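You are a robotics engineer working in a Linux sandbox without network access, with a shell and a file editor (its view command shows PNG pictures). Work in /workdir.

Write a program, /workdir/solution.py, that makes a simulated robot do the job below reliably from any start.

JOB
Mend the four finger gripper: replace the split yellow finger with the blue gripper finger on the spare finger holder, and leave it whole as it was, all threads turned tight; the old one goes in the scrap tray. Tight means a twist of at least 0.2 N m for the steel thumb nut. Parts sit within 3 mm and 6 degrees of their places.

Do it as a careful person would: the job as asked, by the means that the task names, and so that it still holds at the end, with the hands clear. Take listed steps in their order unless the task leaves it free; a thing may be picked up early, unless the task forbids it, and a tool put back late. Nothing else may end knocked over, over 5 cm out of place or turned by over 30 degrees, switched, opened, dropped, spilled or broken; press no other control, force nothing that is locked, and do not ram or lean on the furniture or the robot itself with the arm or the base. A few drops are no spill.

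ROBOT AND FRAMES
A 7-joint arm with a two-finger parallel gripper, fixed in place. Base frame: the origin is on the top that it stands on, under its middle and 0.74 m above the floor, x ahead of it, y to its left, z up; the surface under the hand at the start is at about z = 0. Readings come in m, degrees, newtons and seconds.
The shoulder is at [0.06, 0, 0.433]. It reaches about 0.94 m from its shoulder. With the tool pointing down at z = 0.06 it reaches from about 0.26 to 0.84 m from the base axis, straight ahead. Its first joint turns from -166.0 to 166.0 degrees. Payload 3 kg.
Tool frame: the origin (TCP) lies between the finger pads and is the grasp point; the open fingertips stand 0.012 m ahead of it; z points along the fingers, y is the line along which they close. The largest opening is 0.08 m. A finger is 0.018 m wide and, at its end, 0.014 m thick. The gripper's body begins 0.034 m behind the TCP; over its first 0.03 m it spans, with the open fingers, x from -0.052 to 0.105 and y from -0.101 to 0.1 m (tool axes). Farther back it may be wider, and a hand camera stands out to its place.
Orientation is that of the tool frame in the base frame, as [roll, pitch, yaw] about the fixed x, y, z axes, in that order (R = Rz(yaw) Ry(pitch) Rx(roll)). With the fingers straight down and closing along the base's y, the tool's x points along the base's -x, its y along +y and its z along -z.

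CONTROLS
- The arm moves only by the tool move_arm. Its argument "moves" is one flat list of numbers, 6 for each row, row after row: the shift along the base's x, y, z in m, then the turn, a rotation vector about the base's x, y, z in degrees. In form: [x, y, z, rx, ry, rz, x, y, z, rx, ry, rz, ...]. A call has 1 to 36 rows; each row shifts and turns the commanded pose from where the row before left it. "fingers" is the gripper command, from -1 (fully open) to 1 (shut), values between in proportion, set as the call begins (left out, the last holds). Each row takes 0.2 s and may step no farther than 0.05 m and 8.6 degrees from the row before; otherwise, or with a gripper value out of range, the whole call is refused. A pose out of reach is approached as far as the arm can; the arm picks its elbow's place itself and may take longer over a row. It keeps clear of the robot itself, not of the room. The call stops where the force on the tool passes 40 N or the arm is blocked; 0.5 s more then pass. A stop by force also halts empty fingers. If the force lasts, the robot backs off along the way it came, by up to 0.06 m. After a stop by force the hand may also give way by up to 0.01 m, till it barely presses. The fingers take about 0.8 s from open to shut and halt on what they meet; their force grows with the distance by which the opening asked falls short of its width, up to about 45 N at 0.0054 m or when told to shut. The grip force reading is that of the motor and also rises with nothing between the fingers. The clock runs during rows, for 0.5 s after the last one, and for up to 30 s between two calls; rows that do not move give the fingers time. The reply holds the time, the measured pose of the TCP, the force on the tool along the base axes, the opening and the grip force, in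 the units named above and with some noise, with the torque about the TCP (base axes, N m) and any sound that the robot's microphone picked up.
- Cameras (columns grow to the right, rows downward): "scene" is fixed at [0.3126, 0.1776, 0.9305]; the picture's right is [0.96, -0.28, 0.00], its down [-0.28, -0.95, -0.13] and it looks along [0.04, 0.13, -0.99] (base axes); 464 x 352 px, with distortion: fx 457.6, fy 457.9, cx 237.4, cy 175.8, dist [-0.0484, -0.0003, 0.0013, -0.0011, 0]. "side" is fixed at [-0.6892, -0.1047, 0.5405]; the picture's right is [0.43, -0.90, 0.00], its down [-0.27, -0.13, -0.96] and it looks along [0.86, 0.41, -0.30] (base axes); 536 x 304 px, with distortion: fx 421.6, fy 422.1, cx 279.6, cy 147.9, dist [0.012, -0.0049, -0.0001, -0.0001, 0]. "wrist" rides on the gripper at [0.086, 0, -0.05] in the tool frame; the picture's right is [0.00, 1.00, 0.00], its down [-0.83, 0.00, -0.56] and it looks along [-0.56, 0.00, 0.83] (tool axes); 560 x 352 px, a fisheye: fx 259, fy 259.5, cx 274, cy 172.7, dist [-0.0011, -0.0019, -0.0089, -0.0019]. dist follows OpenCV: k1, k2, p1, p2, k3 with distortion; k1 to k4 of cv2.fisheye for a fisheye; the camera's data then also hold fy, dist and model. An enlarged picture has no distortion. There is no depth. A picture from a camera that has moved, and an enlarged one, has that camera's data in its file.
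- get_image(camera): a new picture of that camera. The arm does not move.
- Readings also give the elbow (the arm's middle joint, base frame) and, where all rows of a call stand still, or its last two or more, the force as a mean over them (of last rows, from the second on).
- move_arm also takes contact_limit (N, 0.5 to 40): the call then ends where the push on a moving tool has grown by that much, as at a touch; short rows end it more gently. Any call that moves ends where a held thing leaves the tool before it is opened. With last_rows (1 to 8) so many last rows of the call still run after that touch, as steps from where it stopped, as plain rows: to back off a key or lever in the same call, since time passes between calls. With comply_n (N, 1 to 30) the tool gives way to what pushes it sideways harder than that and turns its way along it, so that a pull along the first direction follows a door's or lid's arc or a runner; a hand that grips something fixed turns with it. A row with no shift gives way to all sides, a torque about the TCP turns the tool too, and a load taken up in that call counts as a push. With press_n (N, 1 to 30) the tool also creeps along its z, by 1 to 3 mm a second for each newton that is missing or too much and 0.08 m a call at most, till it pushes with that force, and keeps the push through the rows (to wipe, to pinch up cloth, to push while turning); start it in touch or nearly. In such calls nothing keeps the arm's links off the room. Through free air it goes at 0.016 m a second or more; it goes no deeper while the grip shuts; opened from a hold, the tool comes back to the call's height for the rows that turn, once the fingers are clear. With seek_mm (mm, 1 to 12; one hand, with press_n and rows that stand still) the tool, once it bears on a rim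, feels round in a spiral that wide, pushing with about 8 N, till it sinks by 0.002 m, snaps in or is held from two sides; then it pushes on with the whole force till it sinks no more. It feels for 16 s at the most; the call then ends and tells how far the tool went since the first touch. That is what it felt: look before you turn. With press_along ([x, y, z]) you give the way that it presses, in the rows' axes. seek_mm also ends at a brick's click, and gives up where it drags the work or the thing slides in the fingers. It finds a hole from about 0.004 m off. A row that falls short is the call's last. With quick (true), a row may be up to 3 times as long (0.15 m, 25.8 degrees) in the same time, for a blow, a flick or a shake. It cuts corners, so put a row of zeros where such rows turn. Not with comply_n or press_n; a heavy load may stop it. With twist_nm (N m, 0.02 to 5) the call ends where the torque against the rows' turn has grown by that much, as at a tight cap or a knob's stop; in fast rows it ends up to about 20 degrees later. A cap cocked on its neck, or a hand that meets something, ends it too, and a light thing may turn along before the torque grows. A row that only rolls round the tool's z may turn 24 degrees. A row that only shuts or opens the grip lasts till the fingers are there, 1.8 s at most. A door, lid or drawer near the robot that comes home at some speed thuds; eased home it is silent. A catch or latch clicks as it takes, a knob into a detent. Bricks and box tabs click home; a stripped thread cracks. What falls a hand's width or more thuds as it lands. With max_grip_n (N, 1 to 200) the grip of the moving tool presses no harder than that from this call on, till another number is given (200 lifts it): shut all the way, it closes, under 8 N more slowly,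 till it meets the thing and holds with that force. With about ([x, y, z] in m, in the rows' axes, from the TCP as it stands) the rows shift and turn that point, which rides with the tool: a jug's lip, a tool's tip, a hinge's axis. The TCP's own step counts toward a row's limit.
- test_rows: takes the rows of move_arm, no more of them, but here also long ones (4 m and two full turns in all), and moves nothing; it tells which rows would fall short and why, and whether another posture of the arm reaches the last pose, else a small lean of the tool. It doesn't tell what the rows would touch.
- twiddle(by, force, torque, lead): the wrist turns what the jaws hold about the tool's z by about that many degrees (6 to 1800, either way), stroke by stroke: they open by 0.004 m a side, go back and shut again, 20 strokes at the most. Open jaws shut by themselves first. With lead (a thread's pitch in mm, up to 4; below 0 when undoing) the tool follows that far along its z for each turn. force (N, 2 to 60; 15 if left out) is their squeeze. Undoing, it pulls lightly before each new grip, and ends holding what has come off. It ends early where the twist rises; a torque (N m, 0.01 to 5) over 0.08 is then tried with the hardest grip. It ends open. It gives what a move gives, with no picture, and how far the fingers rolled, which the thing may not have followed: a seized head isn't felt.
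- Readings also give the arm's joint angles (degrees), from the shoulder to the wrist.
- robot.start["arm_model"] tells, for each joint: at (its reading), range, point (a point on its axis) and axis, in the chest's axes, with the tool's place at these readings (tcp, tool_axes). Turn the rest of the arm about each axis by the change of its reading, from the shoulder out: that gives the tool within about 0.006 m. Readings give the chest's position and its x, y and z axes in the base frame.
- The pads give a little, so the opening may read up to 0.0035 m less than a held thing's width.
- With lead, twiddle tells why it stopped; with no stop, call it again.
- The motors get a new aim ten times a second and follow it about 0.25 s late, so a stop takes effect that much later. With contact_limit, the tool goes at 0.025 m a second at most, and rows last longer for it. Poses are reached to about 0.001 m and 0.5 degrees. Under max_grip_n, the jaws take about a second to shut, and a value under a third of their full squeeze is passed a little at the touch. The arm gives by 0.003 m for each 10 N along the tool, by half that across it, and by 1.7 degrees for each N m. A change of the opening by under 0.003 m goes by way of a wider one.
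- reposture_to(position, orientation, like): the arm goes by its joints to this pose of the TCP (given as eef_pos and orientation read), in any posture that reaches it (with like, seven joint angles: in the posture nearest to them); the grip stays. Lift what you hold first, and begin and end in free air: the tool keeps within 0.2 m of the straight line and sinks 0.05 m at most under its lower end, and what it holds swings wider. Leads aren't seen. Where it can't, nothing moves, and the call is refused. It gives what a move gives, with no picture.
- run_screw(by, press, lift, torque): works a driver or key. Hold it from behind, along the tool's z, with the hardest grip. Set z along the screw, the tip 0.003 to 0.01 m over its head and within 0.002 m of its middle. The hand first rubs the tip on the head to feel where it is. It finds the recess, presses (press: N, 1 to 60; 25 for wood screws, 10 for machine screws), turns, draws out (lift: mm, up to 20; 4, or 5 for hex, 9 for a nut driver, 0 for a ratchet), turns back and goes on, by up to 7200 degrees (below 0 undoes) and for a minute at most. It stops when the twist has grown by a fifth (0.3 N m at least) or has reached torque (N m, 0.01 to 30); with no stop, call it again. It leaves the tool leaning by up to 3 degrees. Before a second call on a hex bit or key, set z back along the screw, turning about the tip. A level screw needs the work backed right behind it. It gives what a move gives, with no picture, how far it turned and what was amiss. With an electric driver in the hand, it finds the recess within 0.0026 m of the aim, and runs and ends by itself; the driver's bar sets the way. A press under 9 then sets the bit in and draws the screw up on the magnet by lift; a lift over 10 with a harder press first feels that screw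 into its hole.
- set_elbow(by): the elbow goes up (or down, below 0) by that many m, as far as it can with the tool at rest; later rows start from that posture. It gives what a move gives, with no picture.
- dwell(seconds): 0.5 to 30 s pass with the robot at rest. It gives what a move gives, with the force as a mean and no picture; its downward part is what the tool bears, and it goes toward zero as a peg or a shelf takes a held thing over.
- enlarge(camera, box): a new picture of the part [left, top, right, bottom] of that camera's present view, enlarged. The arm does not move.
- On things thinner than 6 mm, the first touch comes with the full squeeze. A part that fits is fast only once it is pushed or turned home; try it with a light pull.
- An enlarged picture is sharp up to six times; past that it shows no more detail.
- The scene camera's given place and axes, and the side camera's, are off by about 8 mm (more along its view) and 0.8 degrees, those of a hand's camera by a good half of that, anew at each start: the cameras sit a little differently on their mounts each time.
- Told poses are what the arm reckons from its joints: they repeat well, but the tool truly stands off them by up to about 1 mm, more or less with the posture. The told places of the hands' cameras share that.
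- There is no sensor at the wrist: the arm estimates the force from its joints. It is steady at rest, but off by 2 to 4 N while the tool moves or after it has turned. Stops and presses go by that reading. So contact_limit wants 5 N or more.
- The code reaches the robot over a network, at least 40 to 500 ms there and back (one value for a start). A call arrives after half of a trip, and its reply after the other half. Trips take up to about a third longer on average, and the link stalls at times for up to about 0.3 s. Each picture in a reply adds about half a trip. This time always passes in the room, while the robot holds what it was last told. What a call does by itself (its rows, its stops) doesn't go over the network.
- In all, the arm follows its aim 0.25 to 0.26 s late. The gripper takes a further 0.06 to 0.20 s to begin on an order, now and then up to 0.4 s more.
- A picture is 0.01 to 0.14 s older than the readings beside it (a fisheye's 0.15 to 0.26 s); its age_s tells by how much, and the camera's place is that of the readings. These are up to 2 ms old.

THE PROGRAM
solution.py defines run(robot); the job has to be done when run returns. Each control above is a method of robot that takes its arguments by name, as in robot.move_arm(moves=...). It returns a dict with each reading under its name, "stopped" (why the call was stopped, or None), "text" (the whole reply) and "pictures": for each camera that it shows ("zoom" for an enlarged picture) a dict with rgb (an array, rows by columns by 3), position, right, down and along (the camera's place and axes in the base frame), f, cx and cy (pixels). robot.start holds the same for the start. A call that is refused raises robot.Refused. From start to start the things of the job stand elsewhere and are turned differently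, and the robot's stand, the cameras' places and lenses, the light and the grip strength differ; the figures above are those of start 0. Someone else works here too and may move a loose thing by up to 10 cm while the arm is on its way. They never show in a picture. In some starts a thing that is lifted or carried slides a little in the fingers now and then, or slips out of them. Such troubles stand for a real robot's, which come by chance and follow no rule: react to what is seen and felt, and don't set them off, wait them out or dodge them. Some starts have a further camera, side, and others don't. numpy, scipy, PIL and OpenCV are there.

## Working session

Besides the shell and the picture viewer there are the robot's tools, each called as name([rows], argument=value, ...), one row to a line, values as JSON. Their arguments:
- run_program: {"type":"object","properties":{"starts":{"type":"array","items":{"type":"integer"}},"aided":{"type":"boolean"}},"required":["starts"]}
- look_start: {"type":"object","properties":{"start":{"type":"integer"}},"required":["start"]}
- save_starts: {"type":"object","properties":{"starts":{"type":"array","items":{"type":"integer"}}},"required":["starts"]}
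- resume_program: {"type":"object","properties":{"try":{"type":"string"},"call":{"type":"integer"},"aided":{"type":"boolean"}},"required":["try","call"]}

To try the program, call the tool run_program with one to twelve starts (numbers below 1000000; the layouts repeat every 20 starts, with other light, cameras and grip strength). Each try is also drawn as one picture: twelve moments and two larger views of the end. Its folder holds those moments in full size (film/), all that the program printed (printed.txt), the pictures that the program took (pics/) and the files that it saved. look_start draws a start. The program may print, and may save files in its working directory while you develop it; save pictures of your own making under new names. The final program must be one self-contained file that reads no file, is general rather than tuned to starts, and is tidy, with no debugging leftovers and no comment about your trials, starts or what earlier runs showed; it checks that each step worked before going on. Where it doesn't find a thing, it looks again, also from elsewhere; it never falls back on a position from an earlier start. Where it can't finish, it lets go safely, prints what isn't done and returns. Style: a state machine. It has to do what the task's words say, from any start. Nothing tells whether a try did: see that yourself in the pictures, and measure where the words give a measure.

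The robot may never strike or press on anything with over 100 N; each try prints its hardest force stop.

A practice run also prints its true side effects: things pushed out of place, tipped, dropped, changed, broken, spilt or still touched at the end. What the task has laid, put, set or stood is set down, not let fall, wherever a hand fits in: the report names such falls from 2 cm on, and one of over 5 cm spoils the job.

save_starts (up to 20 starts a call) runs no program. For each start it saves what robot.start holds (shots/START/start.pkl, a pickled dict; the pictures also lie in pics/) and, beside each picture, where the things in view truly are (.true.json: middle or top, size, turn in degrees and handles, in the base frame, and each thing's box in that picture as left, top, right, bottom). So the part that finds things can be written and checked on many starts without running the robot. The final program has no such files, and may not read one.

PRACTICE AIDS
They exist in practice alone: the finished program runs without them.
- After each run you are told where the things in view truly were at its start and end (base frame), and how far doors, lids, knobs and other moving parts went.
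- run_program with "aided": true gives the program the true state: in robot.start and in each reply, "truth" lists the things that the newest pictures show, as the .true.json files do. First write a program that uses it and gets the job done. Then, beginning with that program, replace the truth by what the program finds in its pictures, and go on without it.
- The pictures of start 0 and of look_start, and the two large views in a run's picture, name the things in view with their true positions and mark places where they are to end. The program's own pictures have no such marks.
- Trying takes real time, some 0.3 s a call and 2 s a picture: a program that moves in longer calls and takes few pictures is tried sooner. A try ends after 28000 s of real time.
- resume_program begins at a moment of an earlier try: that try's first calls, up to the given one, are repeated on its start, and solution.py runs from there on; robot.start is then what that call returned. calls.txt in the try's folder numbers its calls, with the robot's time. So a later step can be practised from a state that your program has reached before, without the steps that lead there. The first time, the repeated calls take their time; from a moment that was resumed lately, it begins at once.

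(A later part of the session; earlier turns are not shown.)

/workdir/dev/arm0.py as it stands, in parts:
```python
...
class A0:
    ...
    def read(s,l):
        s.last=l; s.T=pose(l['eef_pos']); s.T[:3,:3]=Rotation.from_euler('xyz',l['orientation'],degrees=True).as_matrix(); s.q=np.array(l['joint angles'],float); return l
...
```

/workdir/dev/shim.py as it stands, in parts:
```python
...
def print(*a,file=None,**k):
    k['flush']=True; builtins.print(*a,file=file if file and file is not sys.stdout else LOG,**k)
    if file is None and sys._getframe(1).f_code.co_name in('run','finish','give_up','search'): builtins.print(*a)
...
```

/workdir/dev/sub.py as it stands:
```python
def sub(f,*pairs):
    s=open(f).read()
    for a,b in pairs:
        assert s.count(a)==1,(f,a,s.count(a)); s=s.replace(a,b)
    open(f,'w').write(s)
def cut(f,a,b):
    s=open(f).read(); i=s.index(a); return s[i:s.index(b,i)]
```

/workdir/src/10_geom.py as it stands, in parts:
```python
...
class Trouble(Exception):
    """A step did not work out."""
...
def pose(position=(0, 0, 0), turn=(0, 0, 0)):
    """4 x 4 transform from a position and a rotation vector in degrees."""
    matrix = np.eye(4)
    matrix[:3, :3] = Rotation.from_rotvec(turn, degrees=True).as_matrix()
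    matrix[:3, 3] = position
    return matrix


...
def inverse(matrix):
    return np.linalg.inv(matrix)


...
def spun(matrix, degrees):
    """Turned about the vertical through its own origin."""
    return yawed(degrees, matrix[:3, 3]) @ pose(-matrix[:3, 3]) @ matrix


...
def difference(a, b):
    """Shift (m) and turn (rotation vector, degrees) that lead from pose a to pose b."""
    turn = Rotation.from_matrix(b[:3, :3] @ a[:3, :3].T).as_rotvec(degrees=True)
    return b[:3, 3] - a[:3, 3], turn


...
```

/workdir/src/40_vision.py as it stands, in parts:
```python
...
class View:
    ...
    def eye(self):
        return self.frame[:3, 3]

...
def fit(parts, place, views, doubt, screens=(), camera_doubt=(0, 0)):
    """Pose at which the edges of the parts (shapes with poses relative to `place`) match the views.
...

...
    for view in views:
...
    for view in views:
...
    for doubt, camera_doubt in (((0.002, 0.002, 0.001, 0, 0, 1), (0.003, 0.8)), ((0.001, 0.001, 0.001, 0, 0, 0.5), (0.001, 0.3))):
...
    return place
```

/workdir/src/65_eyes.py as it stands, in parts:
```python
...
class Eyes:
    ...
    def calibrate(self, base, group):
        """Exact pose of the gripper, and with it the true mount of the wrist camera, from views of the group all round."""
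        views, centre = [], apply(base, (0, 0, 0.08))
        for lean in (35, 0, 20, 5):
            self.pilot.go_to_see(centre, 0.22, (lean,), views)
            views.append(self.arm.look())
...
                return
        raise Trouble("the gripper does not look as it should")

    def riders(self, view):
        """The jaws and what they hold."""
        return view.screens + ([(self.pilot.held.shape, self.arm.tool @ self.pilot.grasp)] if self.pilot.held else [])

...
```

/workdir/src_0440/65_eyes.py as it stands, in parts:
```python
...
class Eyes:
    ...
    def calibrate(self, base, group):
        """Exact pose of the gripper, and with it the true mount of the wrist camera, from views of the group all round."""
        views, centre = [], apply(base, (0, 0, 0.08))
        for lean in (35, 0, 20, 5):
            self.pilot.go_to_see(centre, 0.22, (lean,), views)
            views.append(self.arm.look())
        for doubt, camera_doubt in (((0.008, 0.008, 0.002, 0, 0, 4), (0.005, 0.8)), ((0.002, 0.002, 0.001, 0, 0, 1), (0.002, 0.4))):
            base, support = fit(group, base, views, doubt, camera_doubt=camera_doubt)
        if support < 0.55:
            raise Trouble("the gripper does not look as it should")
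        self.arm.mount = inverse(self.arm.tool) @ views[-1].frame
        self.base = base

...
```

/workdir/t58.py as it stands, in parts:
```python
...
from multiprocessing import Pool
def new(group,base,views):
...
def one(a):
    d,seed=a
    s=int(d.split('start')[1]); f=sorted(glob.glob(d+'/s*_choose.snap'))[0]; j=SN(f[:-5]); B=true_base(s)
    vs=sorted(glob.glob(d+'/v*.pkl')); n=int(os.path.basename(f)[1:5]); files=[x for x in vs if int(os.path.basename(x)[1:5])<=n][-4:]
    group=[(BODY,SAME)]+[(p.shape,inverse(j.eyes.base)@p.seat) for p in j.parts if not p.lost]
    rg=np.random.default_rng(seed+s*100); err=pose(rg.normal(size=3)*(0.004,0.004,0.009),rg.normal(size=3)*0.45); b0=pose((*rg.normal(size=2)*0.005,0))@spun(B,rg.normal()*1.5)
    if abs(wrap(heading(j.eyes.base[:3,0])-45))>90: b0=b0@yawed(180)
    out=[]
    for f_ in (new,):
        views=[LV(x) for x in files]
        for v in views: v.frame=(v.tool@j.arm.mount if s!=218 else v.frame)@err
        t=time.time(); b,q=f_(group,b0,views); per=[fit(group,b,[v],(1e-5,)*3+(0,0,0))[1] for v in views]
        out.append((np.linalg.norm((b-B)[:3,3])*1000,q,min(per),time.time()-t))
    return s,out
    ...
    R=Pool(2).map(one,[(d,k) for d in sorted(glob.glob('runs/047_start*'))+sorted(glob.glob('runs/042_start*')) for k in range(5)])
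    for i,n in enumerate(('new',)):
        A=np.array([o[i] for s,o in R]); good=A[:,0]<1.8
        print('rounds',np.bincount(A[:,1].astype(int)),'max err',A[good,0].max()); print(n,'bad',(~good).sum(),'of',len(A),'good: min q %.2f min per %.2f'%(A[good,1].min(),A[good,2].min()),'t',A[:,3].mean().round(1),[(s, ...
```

```bash
cd /workdir; cat > /tmp/e3.py <<'EOF'
exec(open('dev/sub.py').read())
f='src/65_eyes.py'
old=cut(f,'        for doubt, camera_doubt in (((0.008','    def riders')
sub(f,(old,'''        for _ in range(3):
            base = reconcile(group, base, views)
            if min(fit(group, base, [view], (0.0001, 0.0001, 0, 0, 0, 0))[1] for view in views) > 0.62:
                self.base, self.arm.mount = base, inverse(self.arm.tool) @ views[-1].frame
                return
        raise Trouble("the gripper does not look as it should")

'''))
open('src/40_vision.py','a').write('''

def reconcile(parts, place, views):
    """Pose of the parts, which stand on the table, on which all views agree once their camera's mount is corrected."""
    rows, sides, turns = [np.diag([0.05, 0.05, 3, 0.1, 0.1, 0.05])], [np.zeros(6)], []
    for view in views:
        fits = [fit(parts, pose(depth * view.frame[:3, 2]) @ place, [view], (0.012, 0.012, 0.01, 0, 0, 4)) for depth in (-0.01, 0.01)]
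        seen, support = max(fits, key=lambda found: found[1])
        shift, turn = difference(place, seen)
        rows.append(support ** 3 * np.hstack([np.eye(3), -view.frame[:3, :3]]))
        sides.append(support ** 3 * shift)
        turns.append(turn[2])
    shift = np.linalg.lstsq(np.vstack(rows), np.concatenate(sides), rcond=None)[0]
    place = pose(shift[:3]) @ spun(place, np.median(turns))
    for view in views:
        view.frame = view.frame @ pose(shift[3:])
    for doubt, camera_doubt in (((0.002, 0.002, 0.001, 0, 0, 1), (0.003, 0.8)), ((0.001, 0.001, 0.001, 0, 0, 0.5), (0.001, 0.3))):
        place = fit(parts, place, views, doubt, camera_doubt=camera_doubt)[0]
    return place
''')
s=open('t58.py').read()
i=s.index('def old('); k=s.index('def one(')
s=s[:i]+'''def new(group,base,views):
    for r in range(3):
        base=reconcile(group,base,views); per=min(fit(group, base, [view], (0.0001, 0.0001, 0, 0, 0, 0))[1] for view in views)
        if per>0.62: break
    return base,r
'''+s[k:]
s=s.replace('for f_ in (old,new)','for f_ in (new,)').replace("enumerate(('old','new'))","enumerate(('new',))").replace('Pool(4)','Pool(2)').replace("print(n,'bad'","print('rounds',np.bincount(A[:,1].astype(int)),'max err',A[good,0].max()); print(n,'bad'")
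s=s.replace("rows.append","rows.append").replace("rg.normal()*1.5)","rg.normal()*1.5)")
open('t58.py','w').write(s)
EOF
python3 /tmp/e3.py; sed -i 's/place = pose(shift\[:3\]) @ spun(place, np.median(turns))/place = at_height(pose(shift[:3]) @ spun(place, np.median(turns)), 0)/' src/40_vision.py; OMP_NUM_THREADS=1 OPENBLAS_NUM_THREADS=1 python3 t58.py; cat t48.py
```

```text
rounds [72  2  1] max err 1.3384611666515862
new bad 0 of 75 good: min q 0.00 min per 0.79 t 4.7 []
exec(open('dry.py').read().split("if __name__")[0]); V=False
job,R,B=world(int(sys.argv[1])); p=job.pilot
go=Pilot.go
class Stop(Exception): pass
def why(self,joints):
    here = self.model.tool_at(joints)[:3, 3]
    tries = np.random.default_rng(0).normal(joints, (8, 25, 8, 15, 8, 20, 1), (3000, 7))
    print('    own link room',self.link_room(joints[None]).round(),'margin ok',(self.model.margin(tries) > EASE).sum(),'link ok',(self.link_room(tries) > EASE).sum(), 'here',here)
    tries = tries[(self.model.margin(tries) > EASE) & (self.link_room(tries) > EASE)]
    points = self.model.forward(tries)[0][:, :3, 3]
    order = np.argsort(np.linalg.norm(points - here, axis=1) + 0.001 * np.linalg.norm(tries - joints, axis=1))
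    for high in tries[order][points[order, 2] > HIGH - 0.015][:8]:
        line = np.linspace(joints, high, int(np.abs(high - joints).max() / 6) + 12)[1:-1]
        print('    ',high.round(),self.link_room(line).min().round(),''.join('.' if self.is_free(t,self.load) else 'x' for t in self.model.forward(line)[0]))
def dbg(self,choices):
    try: 
        c=go(self,choices)
        if self.held and self.held is job.due and c[-1]!=job.insert and self.held is not job.scrap: print('not to seat'); raise Trouble('x')
        return c
    except Trouble:
        print('FAIL',job.part.name,'held',self.held and self.held.name,'at',self.arm.joints.round(),len(choices))
        why(self,self.arm.joints)
        for c in choices[:3]:
            T=inverse(B)@c[1]; J=self.model.postures(c[1]); e=self.ease(J,[c[1],c[1],*c[2]]); way=self.route(self.arm.tool,c[1],self.load)
            print('  %.2f'%c[0],T[:3,3].round(3),'yaw %.0f lean %.0f'%(heading(T[:3,0]),np.degrees(np.arcsin(T[2,0]))),len(J),len(J) and (np.sort(e)[::-1][:5].round(),J[e.argmax()].round()))
            if len(J) and e.max()>EASE: why(self,J[e.argmax()])
        raise Stop
Pilot.go=dbg
try: drive(job,R,B)
except Stop: pass
```

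View /workdir/runs/047_start206/film.png

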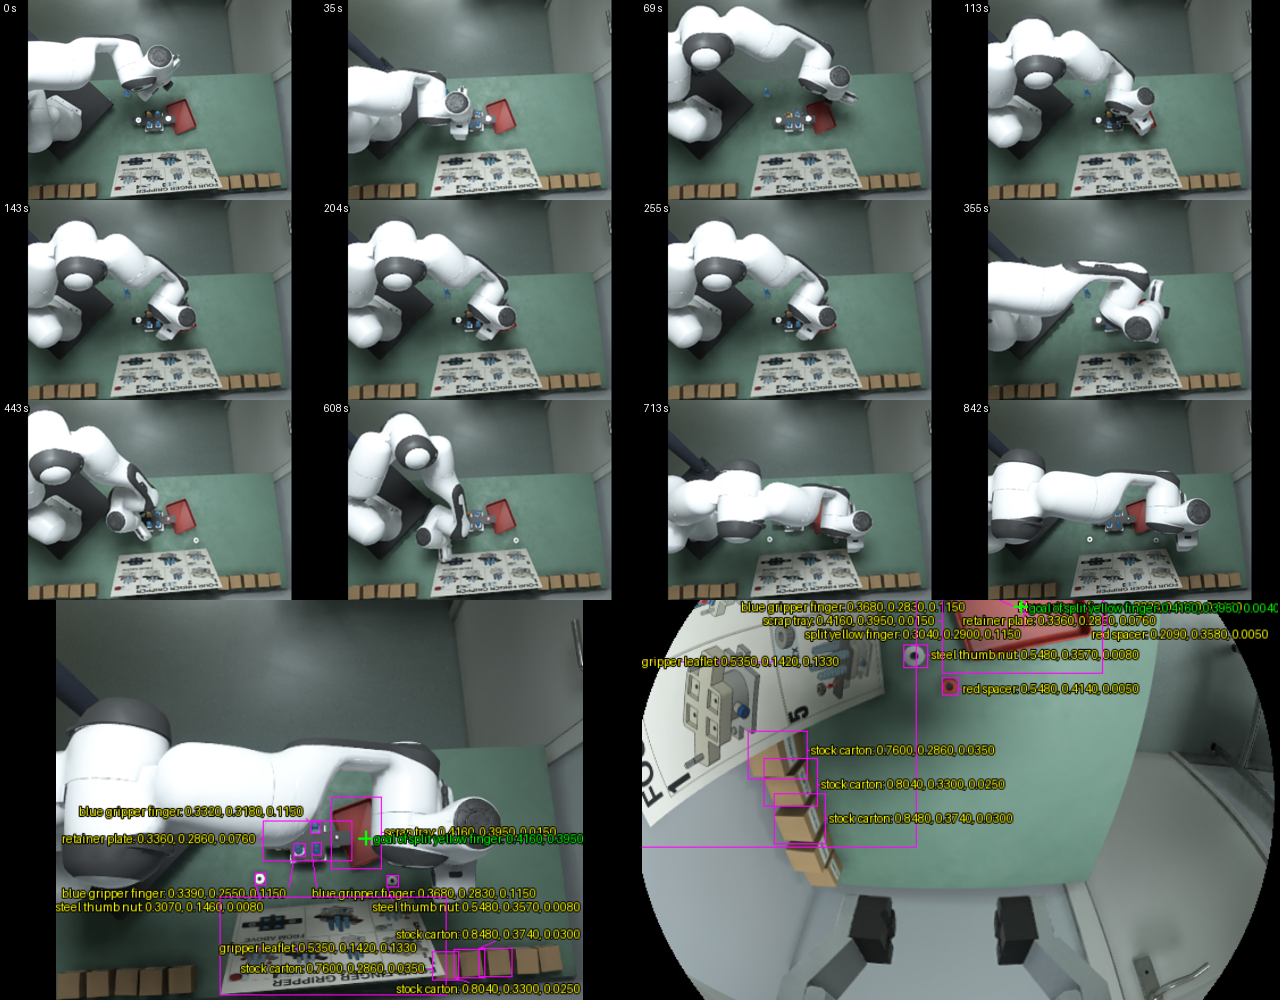

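```bash
cd /workdir && ls && wc -l src/*.py && cat src/10_geom.py src/20_kin.py src/30_shapes.py
```

```text
build.py
d1.txt
d2.txt
dall.txt
dev
dry.py
dryall.sh
mont.py
o1.txt
o2.txt
pics
runs
shots
solution.py
src
src_0440
start0
t1.py
t10.py
t11.py
t12.py
t13.py
t14.py
t15.py
t16.py
t17.py
t18.py
t19.py
t2.py
t20.py
t21.py
t22.py
t23.py
t24.py
t25.py
t26.py
t27.py
t28.py
t29.py
t3.py
t30.py
t31.py
t4.py
t40.py
t41.py
t42.py
t43.py
t44.py
t45.py
t46.py
t47.py
t48.py
t49.py
t5.py
t50.py
t51.py
t52.py
t53.py
t54.py
t55.py
t56.py
t57.py
t58.py
t6.py
t7.py
t8.py
t9.py
tr.py
v
  118 src/10_geom.py
   71 src/20_kin.py
  161 src/30_shapes.py
  232 src/40_vision.py
  146 src/45_finding.py
   60 src/50_parts.py
  106 src/55_arm.py
  206 src/60_pilot.py
  218 src/65_eyes.py
  146 src/70_plans.py
  395 src/80_job.py
 1859 total
"""Mends the four finger gripper: takes it apart, scraps the split finger, fits the spare, closes it again."""

import copy
from contextlib import suppress
from dataclasses import dataclass
from functools import cached_property, lru_cache
from itertools import islice, product
from operator import itemgetter

import cv2
import numpy as np
from scipy import ndimage
from scipy.spatial import ConvexHull
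from scipy.spatial.transform import Rotation

UP = np.array([0.0, 0.0, 1.0])
SAME = np.eye(4)
HEAD = itemgetter(0)


class Trouble(Exception):
    """A step did not work out."""


class Slipped(Trouble):
    """The held part has left the jaws."""


# ---------------------------------------------------------------- geometry

def pose(position=(0, 0, 0), turn=(0, 0, 0)):
    """4 x 4 transform from a position and a rotation vector in degrees."""
    matrix = np.eye(4)
    matrix[:3, :3] = Rotation.from_rotvec(turn, degrees=True).as_matrix()
    matrix[:3, 3] = position
    return matrix


def yawed(degrees, position=(0, 0, 0)):
    return pose(position, (0, 0, degrees))


def hand_pose(position, yaw, lean=0.0):
    """Tool pointing down, its camera towards `yaw` and raised by `lean`."""
    return yawed(yaw, position) @ pose(turn=(180, 0, 0)) @ pose(turn=(0, lean, 0))


def raised(matrix, height):
    return pose(height * UP) @ matrix


def at_height(matrix, z):
    return raised(matrix, z - matrix[2, 3])


def inverse(matrix):
    return np.linalg.inv(matrix)


def apply(matrix, points):
    return np.asarray(points, float) @ matrix[:3, :3].T + matrix[:3, 3]


def heading(vector):
    return np.degrees(np.arctan2(vector[1], vector[0]))


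def spun(matrix, degrees):
    """Turned about the vertical through its own origin."""
    return yawed(degrees, matrix[:3, 3]) @ pose(-matrix[:3, 3]) @ matrix


def tilt_of(matrix):
    return np.degrees(np.arccos(np.clip(matrix[2, 2], -1, 1)))


def levelled(place):
    """Upright, by the least turn."""
    axis = np.cross(place[:3, 2], UP)
    return pose(place[:3, 3], unit(axis) * tilt_of(place)) @ pose(-place[:3, 3]) @ place


def wrap(degrees, period=360.0):
    return (degrees + period / 2) % period - period / 2


def difference(a, b):
    """Shift (m) and turn (rotation vector, degrees) that lead from pose a to pose b."""
    turn = Rotation.from_matrix(b[:3, :3] @ a[:3, :3].T).as_rotvec(degrees=True)
    return b[:3, 3] - a[:3, 3], turn


def apart(a, b):
    """Level distance between two poses."""
    return np.linalg.norm(a[:2, 3] - b[:2, 3])


def between(a, b, stride, swing):
    """Poses after a up to b, at most `stride` m and `swing` degrees apart."""
    shift, turn = difference(a, b)
    count = int(max(1, np.ceil(np.linalg.norm(shift) / stride), np.ceil(np.linalg.norm(turn) / swing)))
    steps = []
    for share in np.arange(1, count + 1) / count:
        step = pose(turn=turn * share) @ a
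        step[:3, 3] = a[:3, 3] + shift * share
        steps.append(step)
    return steps


def along(poses, stride, swing):
    steps = []
    for a, b in zip(poses, poses[1:]):
        steps += between(a, b, stride, swing)
    return steps


def unit(vectors):
    return vectors / np.maximum(np.linalg.norm(vectors, axis=-1, keepdims=True), 1e-12)


# ---------------------------------------------------------------- arm model

LINK = 0.06


class Kinematics:
    """The arm's joints, for many postures at once."""

    def __init__(self, start):
        model, chest = start["arm_model"], np.array(start["chest position"])
        self.rest = np.array(model["at"])
        self.low, self.high = np.array(model["range"], float).T
        self.low[3] = max(self.low[3], 42)      # a straighter elbow leaves no reach in hand
        self.points = np.array(model["point"]) + chest
        self.axes = unit(np.array(model["axis"]))
        self.cross = np.array([np.cross(np.eye(3), axis) for axis in self.axes])
        self.tool = pose(np.array(model["tcp"]) + chest)
        self.tool[:3, :3] = Rotation.from_matrix(np.array(model["tool_axes"]).T).as_matrix()

    def forward(self, joints):
        """Tool poses, points on the joint axes, and the axes."""
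        angles = np.radians(joints - self.rest)[:, :, None, None]
        turns = np.eye(3) + np.sin(angles) * self.cross + (1 - np.cos(angles)) * (self.cross @ self.cross)
        frame = np.tile(np.eye(4), (len(joints), 1, 1))
        points, axes = [], []
        for i, point in enumerate(self.points):
            points.append(frame[:, :3, :3] @ point + frame[:, :3, 3])
            axes.append(frame[:, :3, :3] @ self.axes[i])
            frame[:, :3, :3] = frame[:, :3, :3] @ turns[:, i]
            frame[:, :3, 3] = points[-1] - frame[:, :3, :3] @ point
        return frame @ self.tool, np.stack(points, 1), np.stack(axes, 1)

    def links(self, joints):
        """Middles of balls, LINK in radius, that cover elbow, forearm and wrist."""
        _, points, axes = self.forward(joints)
        elbow, wrist, flange = points[:, 3], points[:, 4], points[:, 6]
        bulge = wrist + 0.075 * axes[:, 5]
        return np.stack([points[:, 2], elbow + 0.06 * axes[:, 3], elbow - 0.06 * axes[:, 3], wrist, bulge, bulge - 0.1 * axes[:, 4],
                         wrist - 0.2 * axes[:, 4] + 0.03 * axes[:, 5], flange - 0.11 * axes[:, 6]], 1)

    def tool_at(self, joints):
        return self.forward(joints[None])[0][0]

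    def solve(self, joints, goal, rounds):
        """Go to `goal` by the least joint motion, as the robot does. Also tells which postures got there."""
        for _ in range(rounds):
            tool, points, axes = self.forward(joints)
            turn = Rotation.from_matrix(goal[:3, :3] @ tool[:, :3, :3].transpose(0, 2, 1)).as_rotvec()
            error = np.hstack([goal[:3, 3] - tool[:, :3, 3], turn])
            columns = np.concatenate([np.cross(axes, tool[:, None, :3, 3] - points), axes], 2)
            gram = columns.transpose(0, 2, 1) @ columns + 1e-5 * np.eye(6)
            step = (columns @ np.linalg.solve(gram, error[:, :, None]))[:, :, 0]
            joints = joints + np.degrees(step * np.minimum(1, 0.4 / (np.abs(step).max(1, keepdims=True) + 1e-9)))
        return joints, np.abs(error).max(1) < 0.004

    def postures(self, goal):
        """A spread of all postures that reach `goal`."""
        random, middle = np.random.default_rng(0), (self.low + self.high) / 2
        joints = random.uniform(self.low, self.high, (250, 7))
        for rounds, copies, slack in ((25, 4, 40), (8, 4, 15), (8, 0, 0)):
            joints, reached = self.solve(joints, goal, rounds)
            joints = wrap(joints - middle) + middle
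            joints = joints[reached & (self.margin(joints) > -slack)]
            joints = joints[np.unique(np.round(joints / (10 + slack)), axis=0, return_index=True)[1]]
            joints = np.vstack([joints, *(random.normal(joints, slack) for _ in range(copies))])
        return joints

    def margin(self, joints):
        return np.minimum(joints - self.low, self.high - joints).min(1)


# ---------------------------------------------------------------- shapes

def oblong(x, y, corner=0.0, middle=(0, 0)):
    """Outline of a rectangle with half sides x and y and rounded corners."""
    angles = np.radians([a + b for a in (0, 90, 180, 270) for b in ((0, 30, 60, 90) if corner else (45,))])
    signs = np.repeat([(1, 1), (-1, 1), (-1, -1), (1, -1)], len(angles) // 4, axis=0)
    return middle + signs * (x - corner, y - corner) + corner * np.c_[np.cos(angles), np.sin(angles)]


def circle(radius, middle=(0, 0), count=24):
    angles = np.linspace(0, 2 * np.pi, count, endpoint=False)
    return middle + radius * np.c_[np.cos(angles), np.sin(angles)]


def level(outline, *heights):
    """The outline laid at each height: an edge, or the corners of a prism."""
    return np.vstack([np.c_[outline, np.full(len(outline), z)] for z in heights])


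def box(xs, ys, zs):
    return np.array([(x, y, z) for x in xs for y in ys for z in zs])


class Shape:
    """Convex solids, with the sharp edges and round flanks by which a camera can tell their pose."""

    def __init__(self, solids, edges=(), flanks=(), spacing=0.002):
        hulls = [ConvexHull(corners) for corners in solids]
        self.corners = [hull.points[hull.vertices] for hull in hulls]
        self.planes = [np.unique(hull.equations.round(6), axis=0) for hull in hulls]
        self.vertices = np.vstack(self.corners)
        self.triangles = np.vstack([hull.points[hull.simplices] for hull in hulls])
        self.extent = self.vertices.min(0), self.vertices.max(0)
        points, tangents = [np.zeros((0, 3))], [np.zeros((0, 3))]
        for loop in edges:
            for a, b in zip(loop, np.roll(loop, -1, 0)):
                count = int(max(1, round(np.linalg.norm(b - a) / spacing)))
                points.append(a + (b - a) * (np.arange(count)[:, None] + 0.5) / count)
                tangents.append(np.tile(unit(b - a), (count, 1)))
        self.edges, self.tangents = np.vstack(points), np.vstack(tangents)
        self.flanks = np.vstack([np.zeros((0, 6)), *flanks])

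    def bottom(self, place):
        return apply(place, self.vertices)[:, 2].min()

    def middle(self, place):
        return apply(place, np.mean(self.extent, 0))

    @lru_cache(maxsize=None)
    def cloud(self, spacing):
        """Points spread over the surface."""
        points = []
        for a, b, c in self.triangles:
            count = int(max(np.linalg.norm([b - a, c - a, c - b], axis=1)) / spacing) + 1
            i, j = np.array([(i, j) for i in range(count + 1) for j in range(count + 1 - i)]).T / count
            points.append(a + i[:, None] * (b - a) + j[:, None] * (c - a))
        points = np.vstack(points)
        spread = points[np.unique(np.round(points / spacing), axis=0, return_index=True)[1]]
        return np.vstack([spread, self.vertices])

    def gap(self, points, within=0.03):
        """Least distance from the points to the shape, up to `within`; below 0 inside."""
        near = points[((points > self.extent[0] - within) & (points < self.extent[1] + within)).all(1)]
        if not len(near):
            return within
        return min((near @ planes[:, :3].T + planes[:, 3]).max(1).min(initial=within) for planes in self.planes)

    def hides(self, points, eye, slack):
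        """Which points lie behind the shape, grown by `slack`, as seen from the eye."""
        hidden = np.zeros(len(points), bool)
        for planes in self.planes:
            height = points @ planes[:, :3].T + planes[:, 3] - slack
            rise = (eye - points) @ planes[:, :3].T + 1e-12
            crossing = -height / rise
            hidden |= np.where(rise < 0, crossing, 0).max(1, initial=0) < np.where(rise > 0, crossing, 1).min(1, initial=1)
        return hidden


def flank(outline, *heights):
    """Outermost points of an upright round wall, each with its outward normal."""
    normals = circle(1.0, count=60)
    points = level(outline[np.argmax(normals @ outline.T, 1)], *heights)
    return np.hstack([points, level(normals, *np.zeros(len(heights)))])


def cross_outline(length, corner):
    block, bar = oblong(0.040, 0.045, 0.006), oblong(length, 0.017, corner)
    quarter = np.vstack([bar[:4], [(0.040, 0.017)], block[:4]])
    half = np.vstack([quarter, quarter[::-1] * (-1, 1)])
    return np.vstack([half, -half]), block, bar


# The gripper to be mended, in its own frame: x along the studs' line, z up from the table.
SLOTS = [(x, y) for x in (-0.020, 0.020) for y in (-0.025, 0.025)]
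STUDS = [(-0.068, 0.0), (0.068, 0.0)]
POCKET_Z, BODY_Z, PLATE_Z, SPACER_Z, NUT_Z, STUD_Z = 0.066, 0.072, 0.076, 0.085, 0.0975, 0.103


def make_plate():
    outline, block, bar = cross_outline(0.102, 0.006)
    holes = [oblong(0.0115, 0.0096, middle=(x, 1.008 * y)) for x, y in SLOTS]
    holes += [circle(0.0045, stud, 12) for stud in STUDS]
    return Shape([level(part, -0.004, 0.004) for part in (block, bar)],
                 [level(loop, z) for loop in [outline, *holes] for z in (-0.004, 0.004)], spacing=0.003)


def make_body():
    outline, block, bar = cross_outline(0.080, 0.008)
    solids = [level(block, 0.05, BODY_Z), level(bar, 0.05, BODY_Z), level(circle(0.04, count=12), 0, 0.05),
              box((-0.047, 0.047), (-0.047, 0.047), (0, 0.012)), *PORT.corners]
    pockets = [oblong(0.0135, 0.0135, middle=slot) for slot in SLOTS]
    return Shape(solids, [level(loop, BODY_Z) for loop in [outline, *pockets]])


def make_finger():
    """Standing on its flange, the bellows towards +x."""
    def section(z, count):
        front, side = (np.interp(z, (0.012, 0.055, 0.092), sizes) for sizes in ((0.0087, 0.0083, 0.0048), (0.0105, 0.0101, 0.0075)))
        angles = np.linspace(-np.pi / 2, np.pi / 2, count)
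        belly = np.c_[(front + 0.002) * np.cos(angles) - 0.002, side * np.sin(angles)]
        return np.vstack([(-0.008, 0.0004 - side), belly, (-0.008, side - 0.0004)])

    corner = np.array([(0.013, 0.008), (0.0118, 0.0118), (0.008, 0.013)])
    flange = np.vstack([apply(yawed(turn), level(corner, 0))[:, :2] for turn in (0, 90, 180, 270)])
    stem = [level(section(z, 7), z) for z in (0.006, 0.055, 0.094)] + [level(oblong(0.004, 0.004, middle=(-0.004, 0)), 0.098)]
    beads = [flank(section(z, 41), z - 0.001, z + 0.001) for z in np.linspace(0.0118, 0.0923, 8)]
    return Shape([level(flange, 0, 0.006), np.vstack(stem)], [level(flange, 0), level(flange, 0.006)], beads)


PORT = Shape([box((-0.018, -0.002), (0.03, 0.058), (0.015, 0.04))])
PLATE, BODY, FINGER = make_plate(), make_body(), make_finger()
BODY_TOP = Shape([level(outline, BODY_Z - 0.001, 0.08) for outline in cross_outline(0.102, 0.006)[1:]])
STUD = Shape([level(circle(0.004, count=12), BODY_Z, STUD_Z)], [level(circle(0.003, count=12), STUD_Z)],
             [flank(circle(0.004, count=60), *np.linspace(0.083, 0.1, 6))])
NUT = Shape([level(circle(0.013, count=12), -0.0025, 0.0075), level(circle(0.008, count=12), -0.0075, 0)],
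            [level(circle(radius), z) for radius, z in ((0.0125, 0.0075), (0.0051, 0.0075), (0.0129, -0.002), (0.0081, -0.0075))],
            [flank(circle(0.01295, count=60), -0.001, 0.002, 0.005)])
SPACER = Shape([level(circle(0.0101, count=12), -0.005, 0.005)],
               [level(circle(radius), side * z) for radius, z in ((0.0101, 0.0042), (0.00455, 0.005)) for side in (-1, 1)],
               [flank(circle(0.0101, count=60), -0.002, 0.002)])
TRAY_FLOOR = 0.004
TRAY = Shape([level(oblong(0.075, 0.055, 0.008), 0, TRAY_FLOOR),
              *(box((side * 0.071, side * 0.075), (-0.052, 0.052), (0, 0.03)) for side in (-1, 1)),
              *(box((-0.072, 0.072), (side * 0.051, side * 0.055), (0, 0.03)) for side in (-1, 1))],
             [level(oblong(0.075, 0.055, 0.008), 0.03)], spacing=0.006)
LEAFLET = Shape([np.vstack([box((-0.6, 0.6), (0, -0.4), (0,)), box((-0.6, 0.6), (-0.175, -0.4), (0.27,))])])
STAND = Shape([box((-0.2, 0.148), (-0.222, 0.222), (0, 0.102))])

# The robot's own hand, in the tool frame; a jaw is given for the opening 0.
PALM = Shape([box((-0.019, 0.019), (-0.102, 0.102), (-0.034, -0.06)), box((-0.03, 0.03), (-0.102, 0.102), (-0.06, -0.105)),
              box((-0.053, -0.02), (-0.016, 0.016), (-0.044, -0.082)), box((0.074, 0.106), (-0.0135, 0.0135), (-0.042, -0.075)),
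              np.vstack([box((0.02, 0.03), (-0.012, 0.012), (-0.085, -0.105)), box((0.075, 0.09), (-0.012, 0.012), (-0.06, -0.08))]),
              level(circle(0.052, count=12), -0.1, -0.2)])
JAW = Shape([box((-0.009, 0.009), (0, 0.014), (-0.012, 0.012)),
             np.vstack([box((-0.009, 0.009), (0.004, 0.015), (-0.008,)), box((-0.0105, 0.0105), (0.01, 0.029), (-0.034,))])])


def jaws(tool, opening):
    return [(JAW, tool @ yawed(turn) @ pose((0, opening / 2, 0))) for turn in (0, 180)]
```

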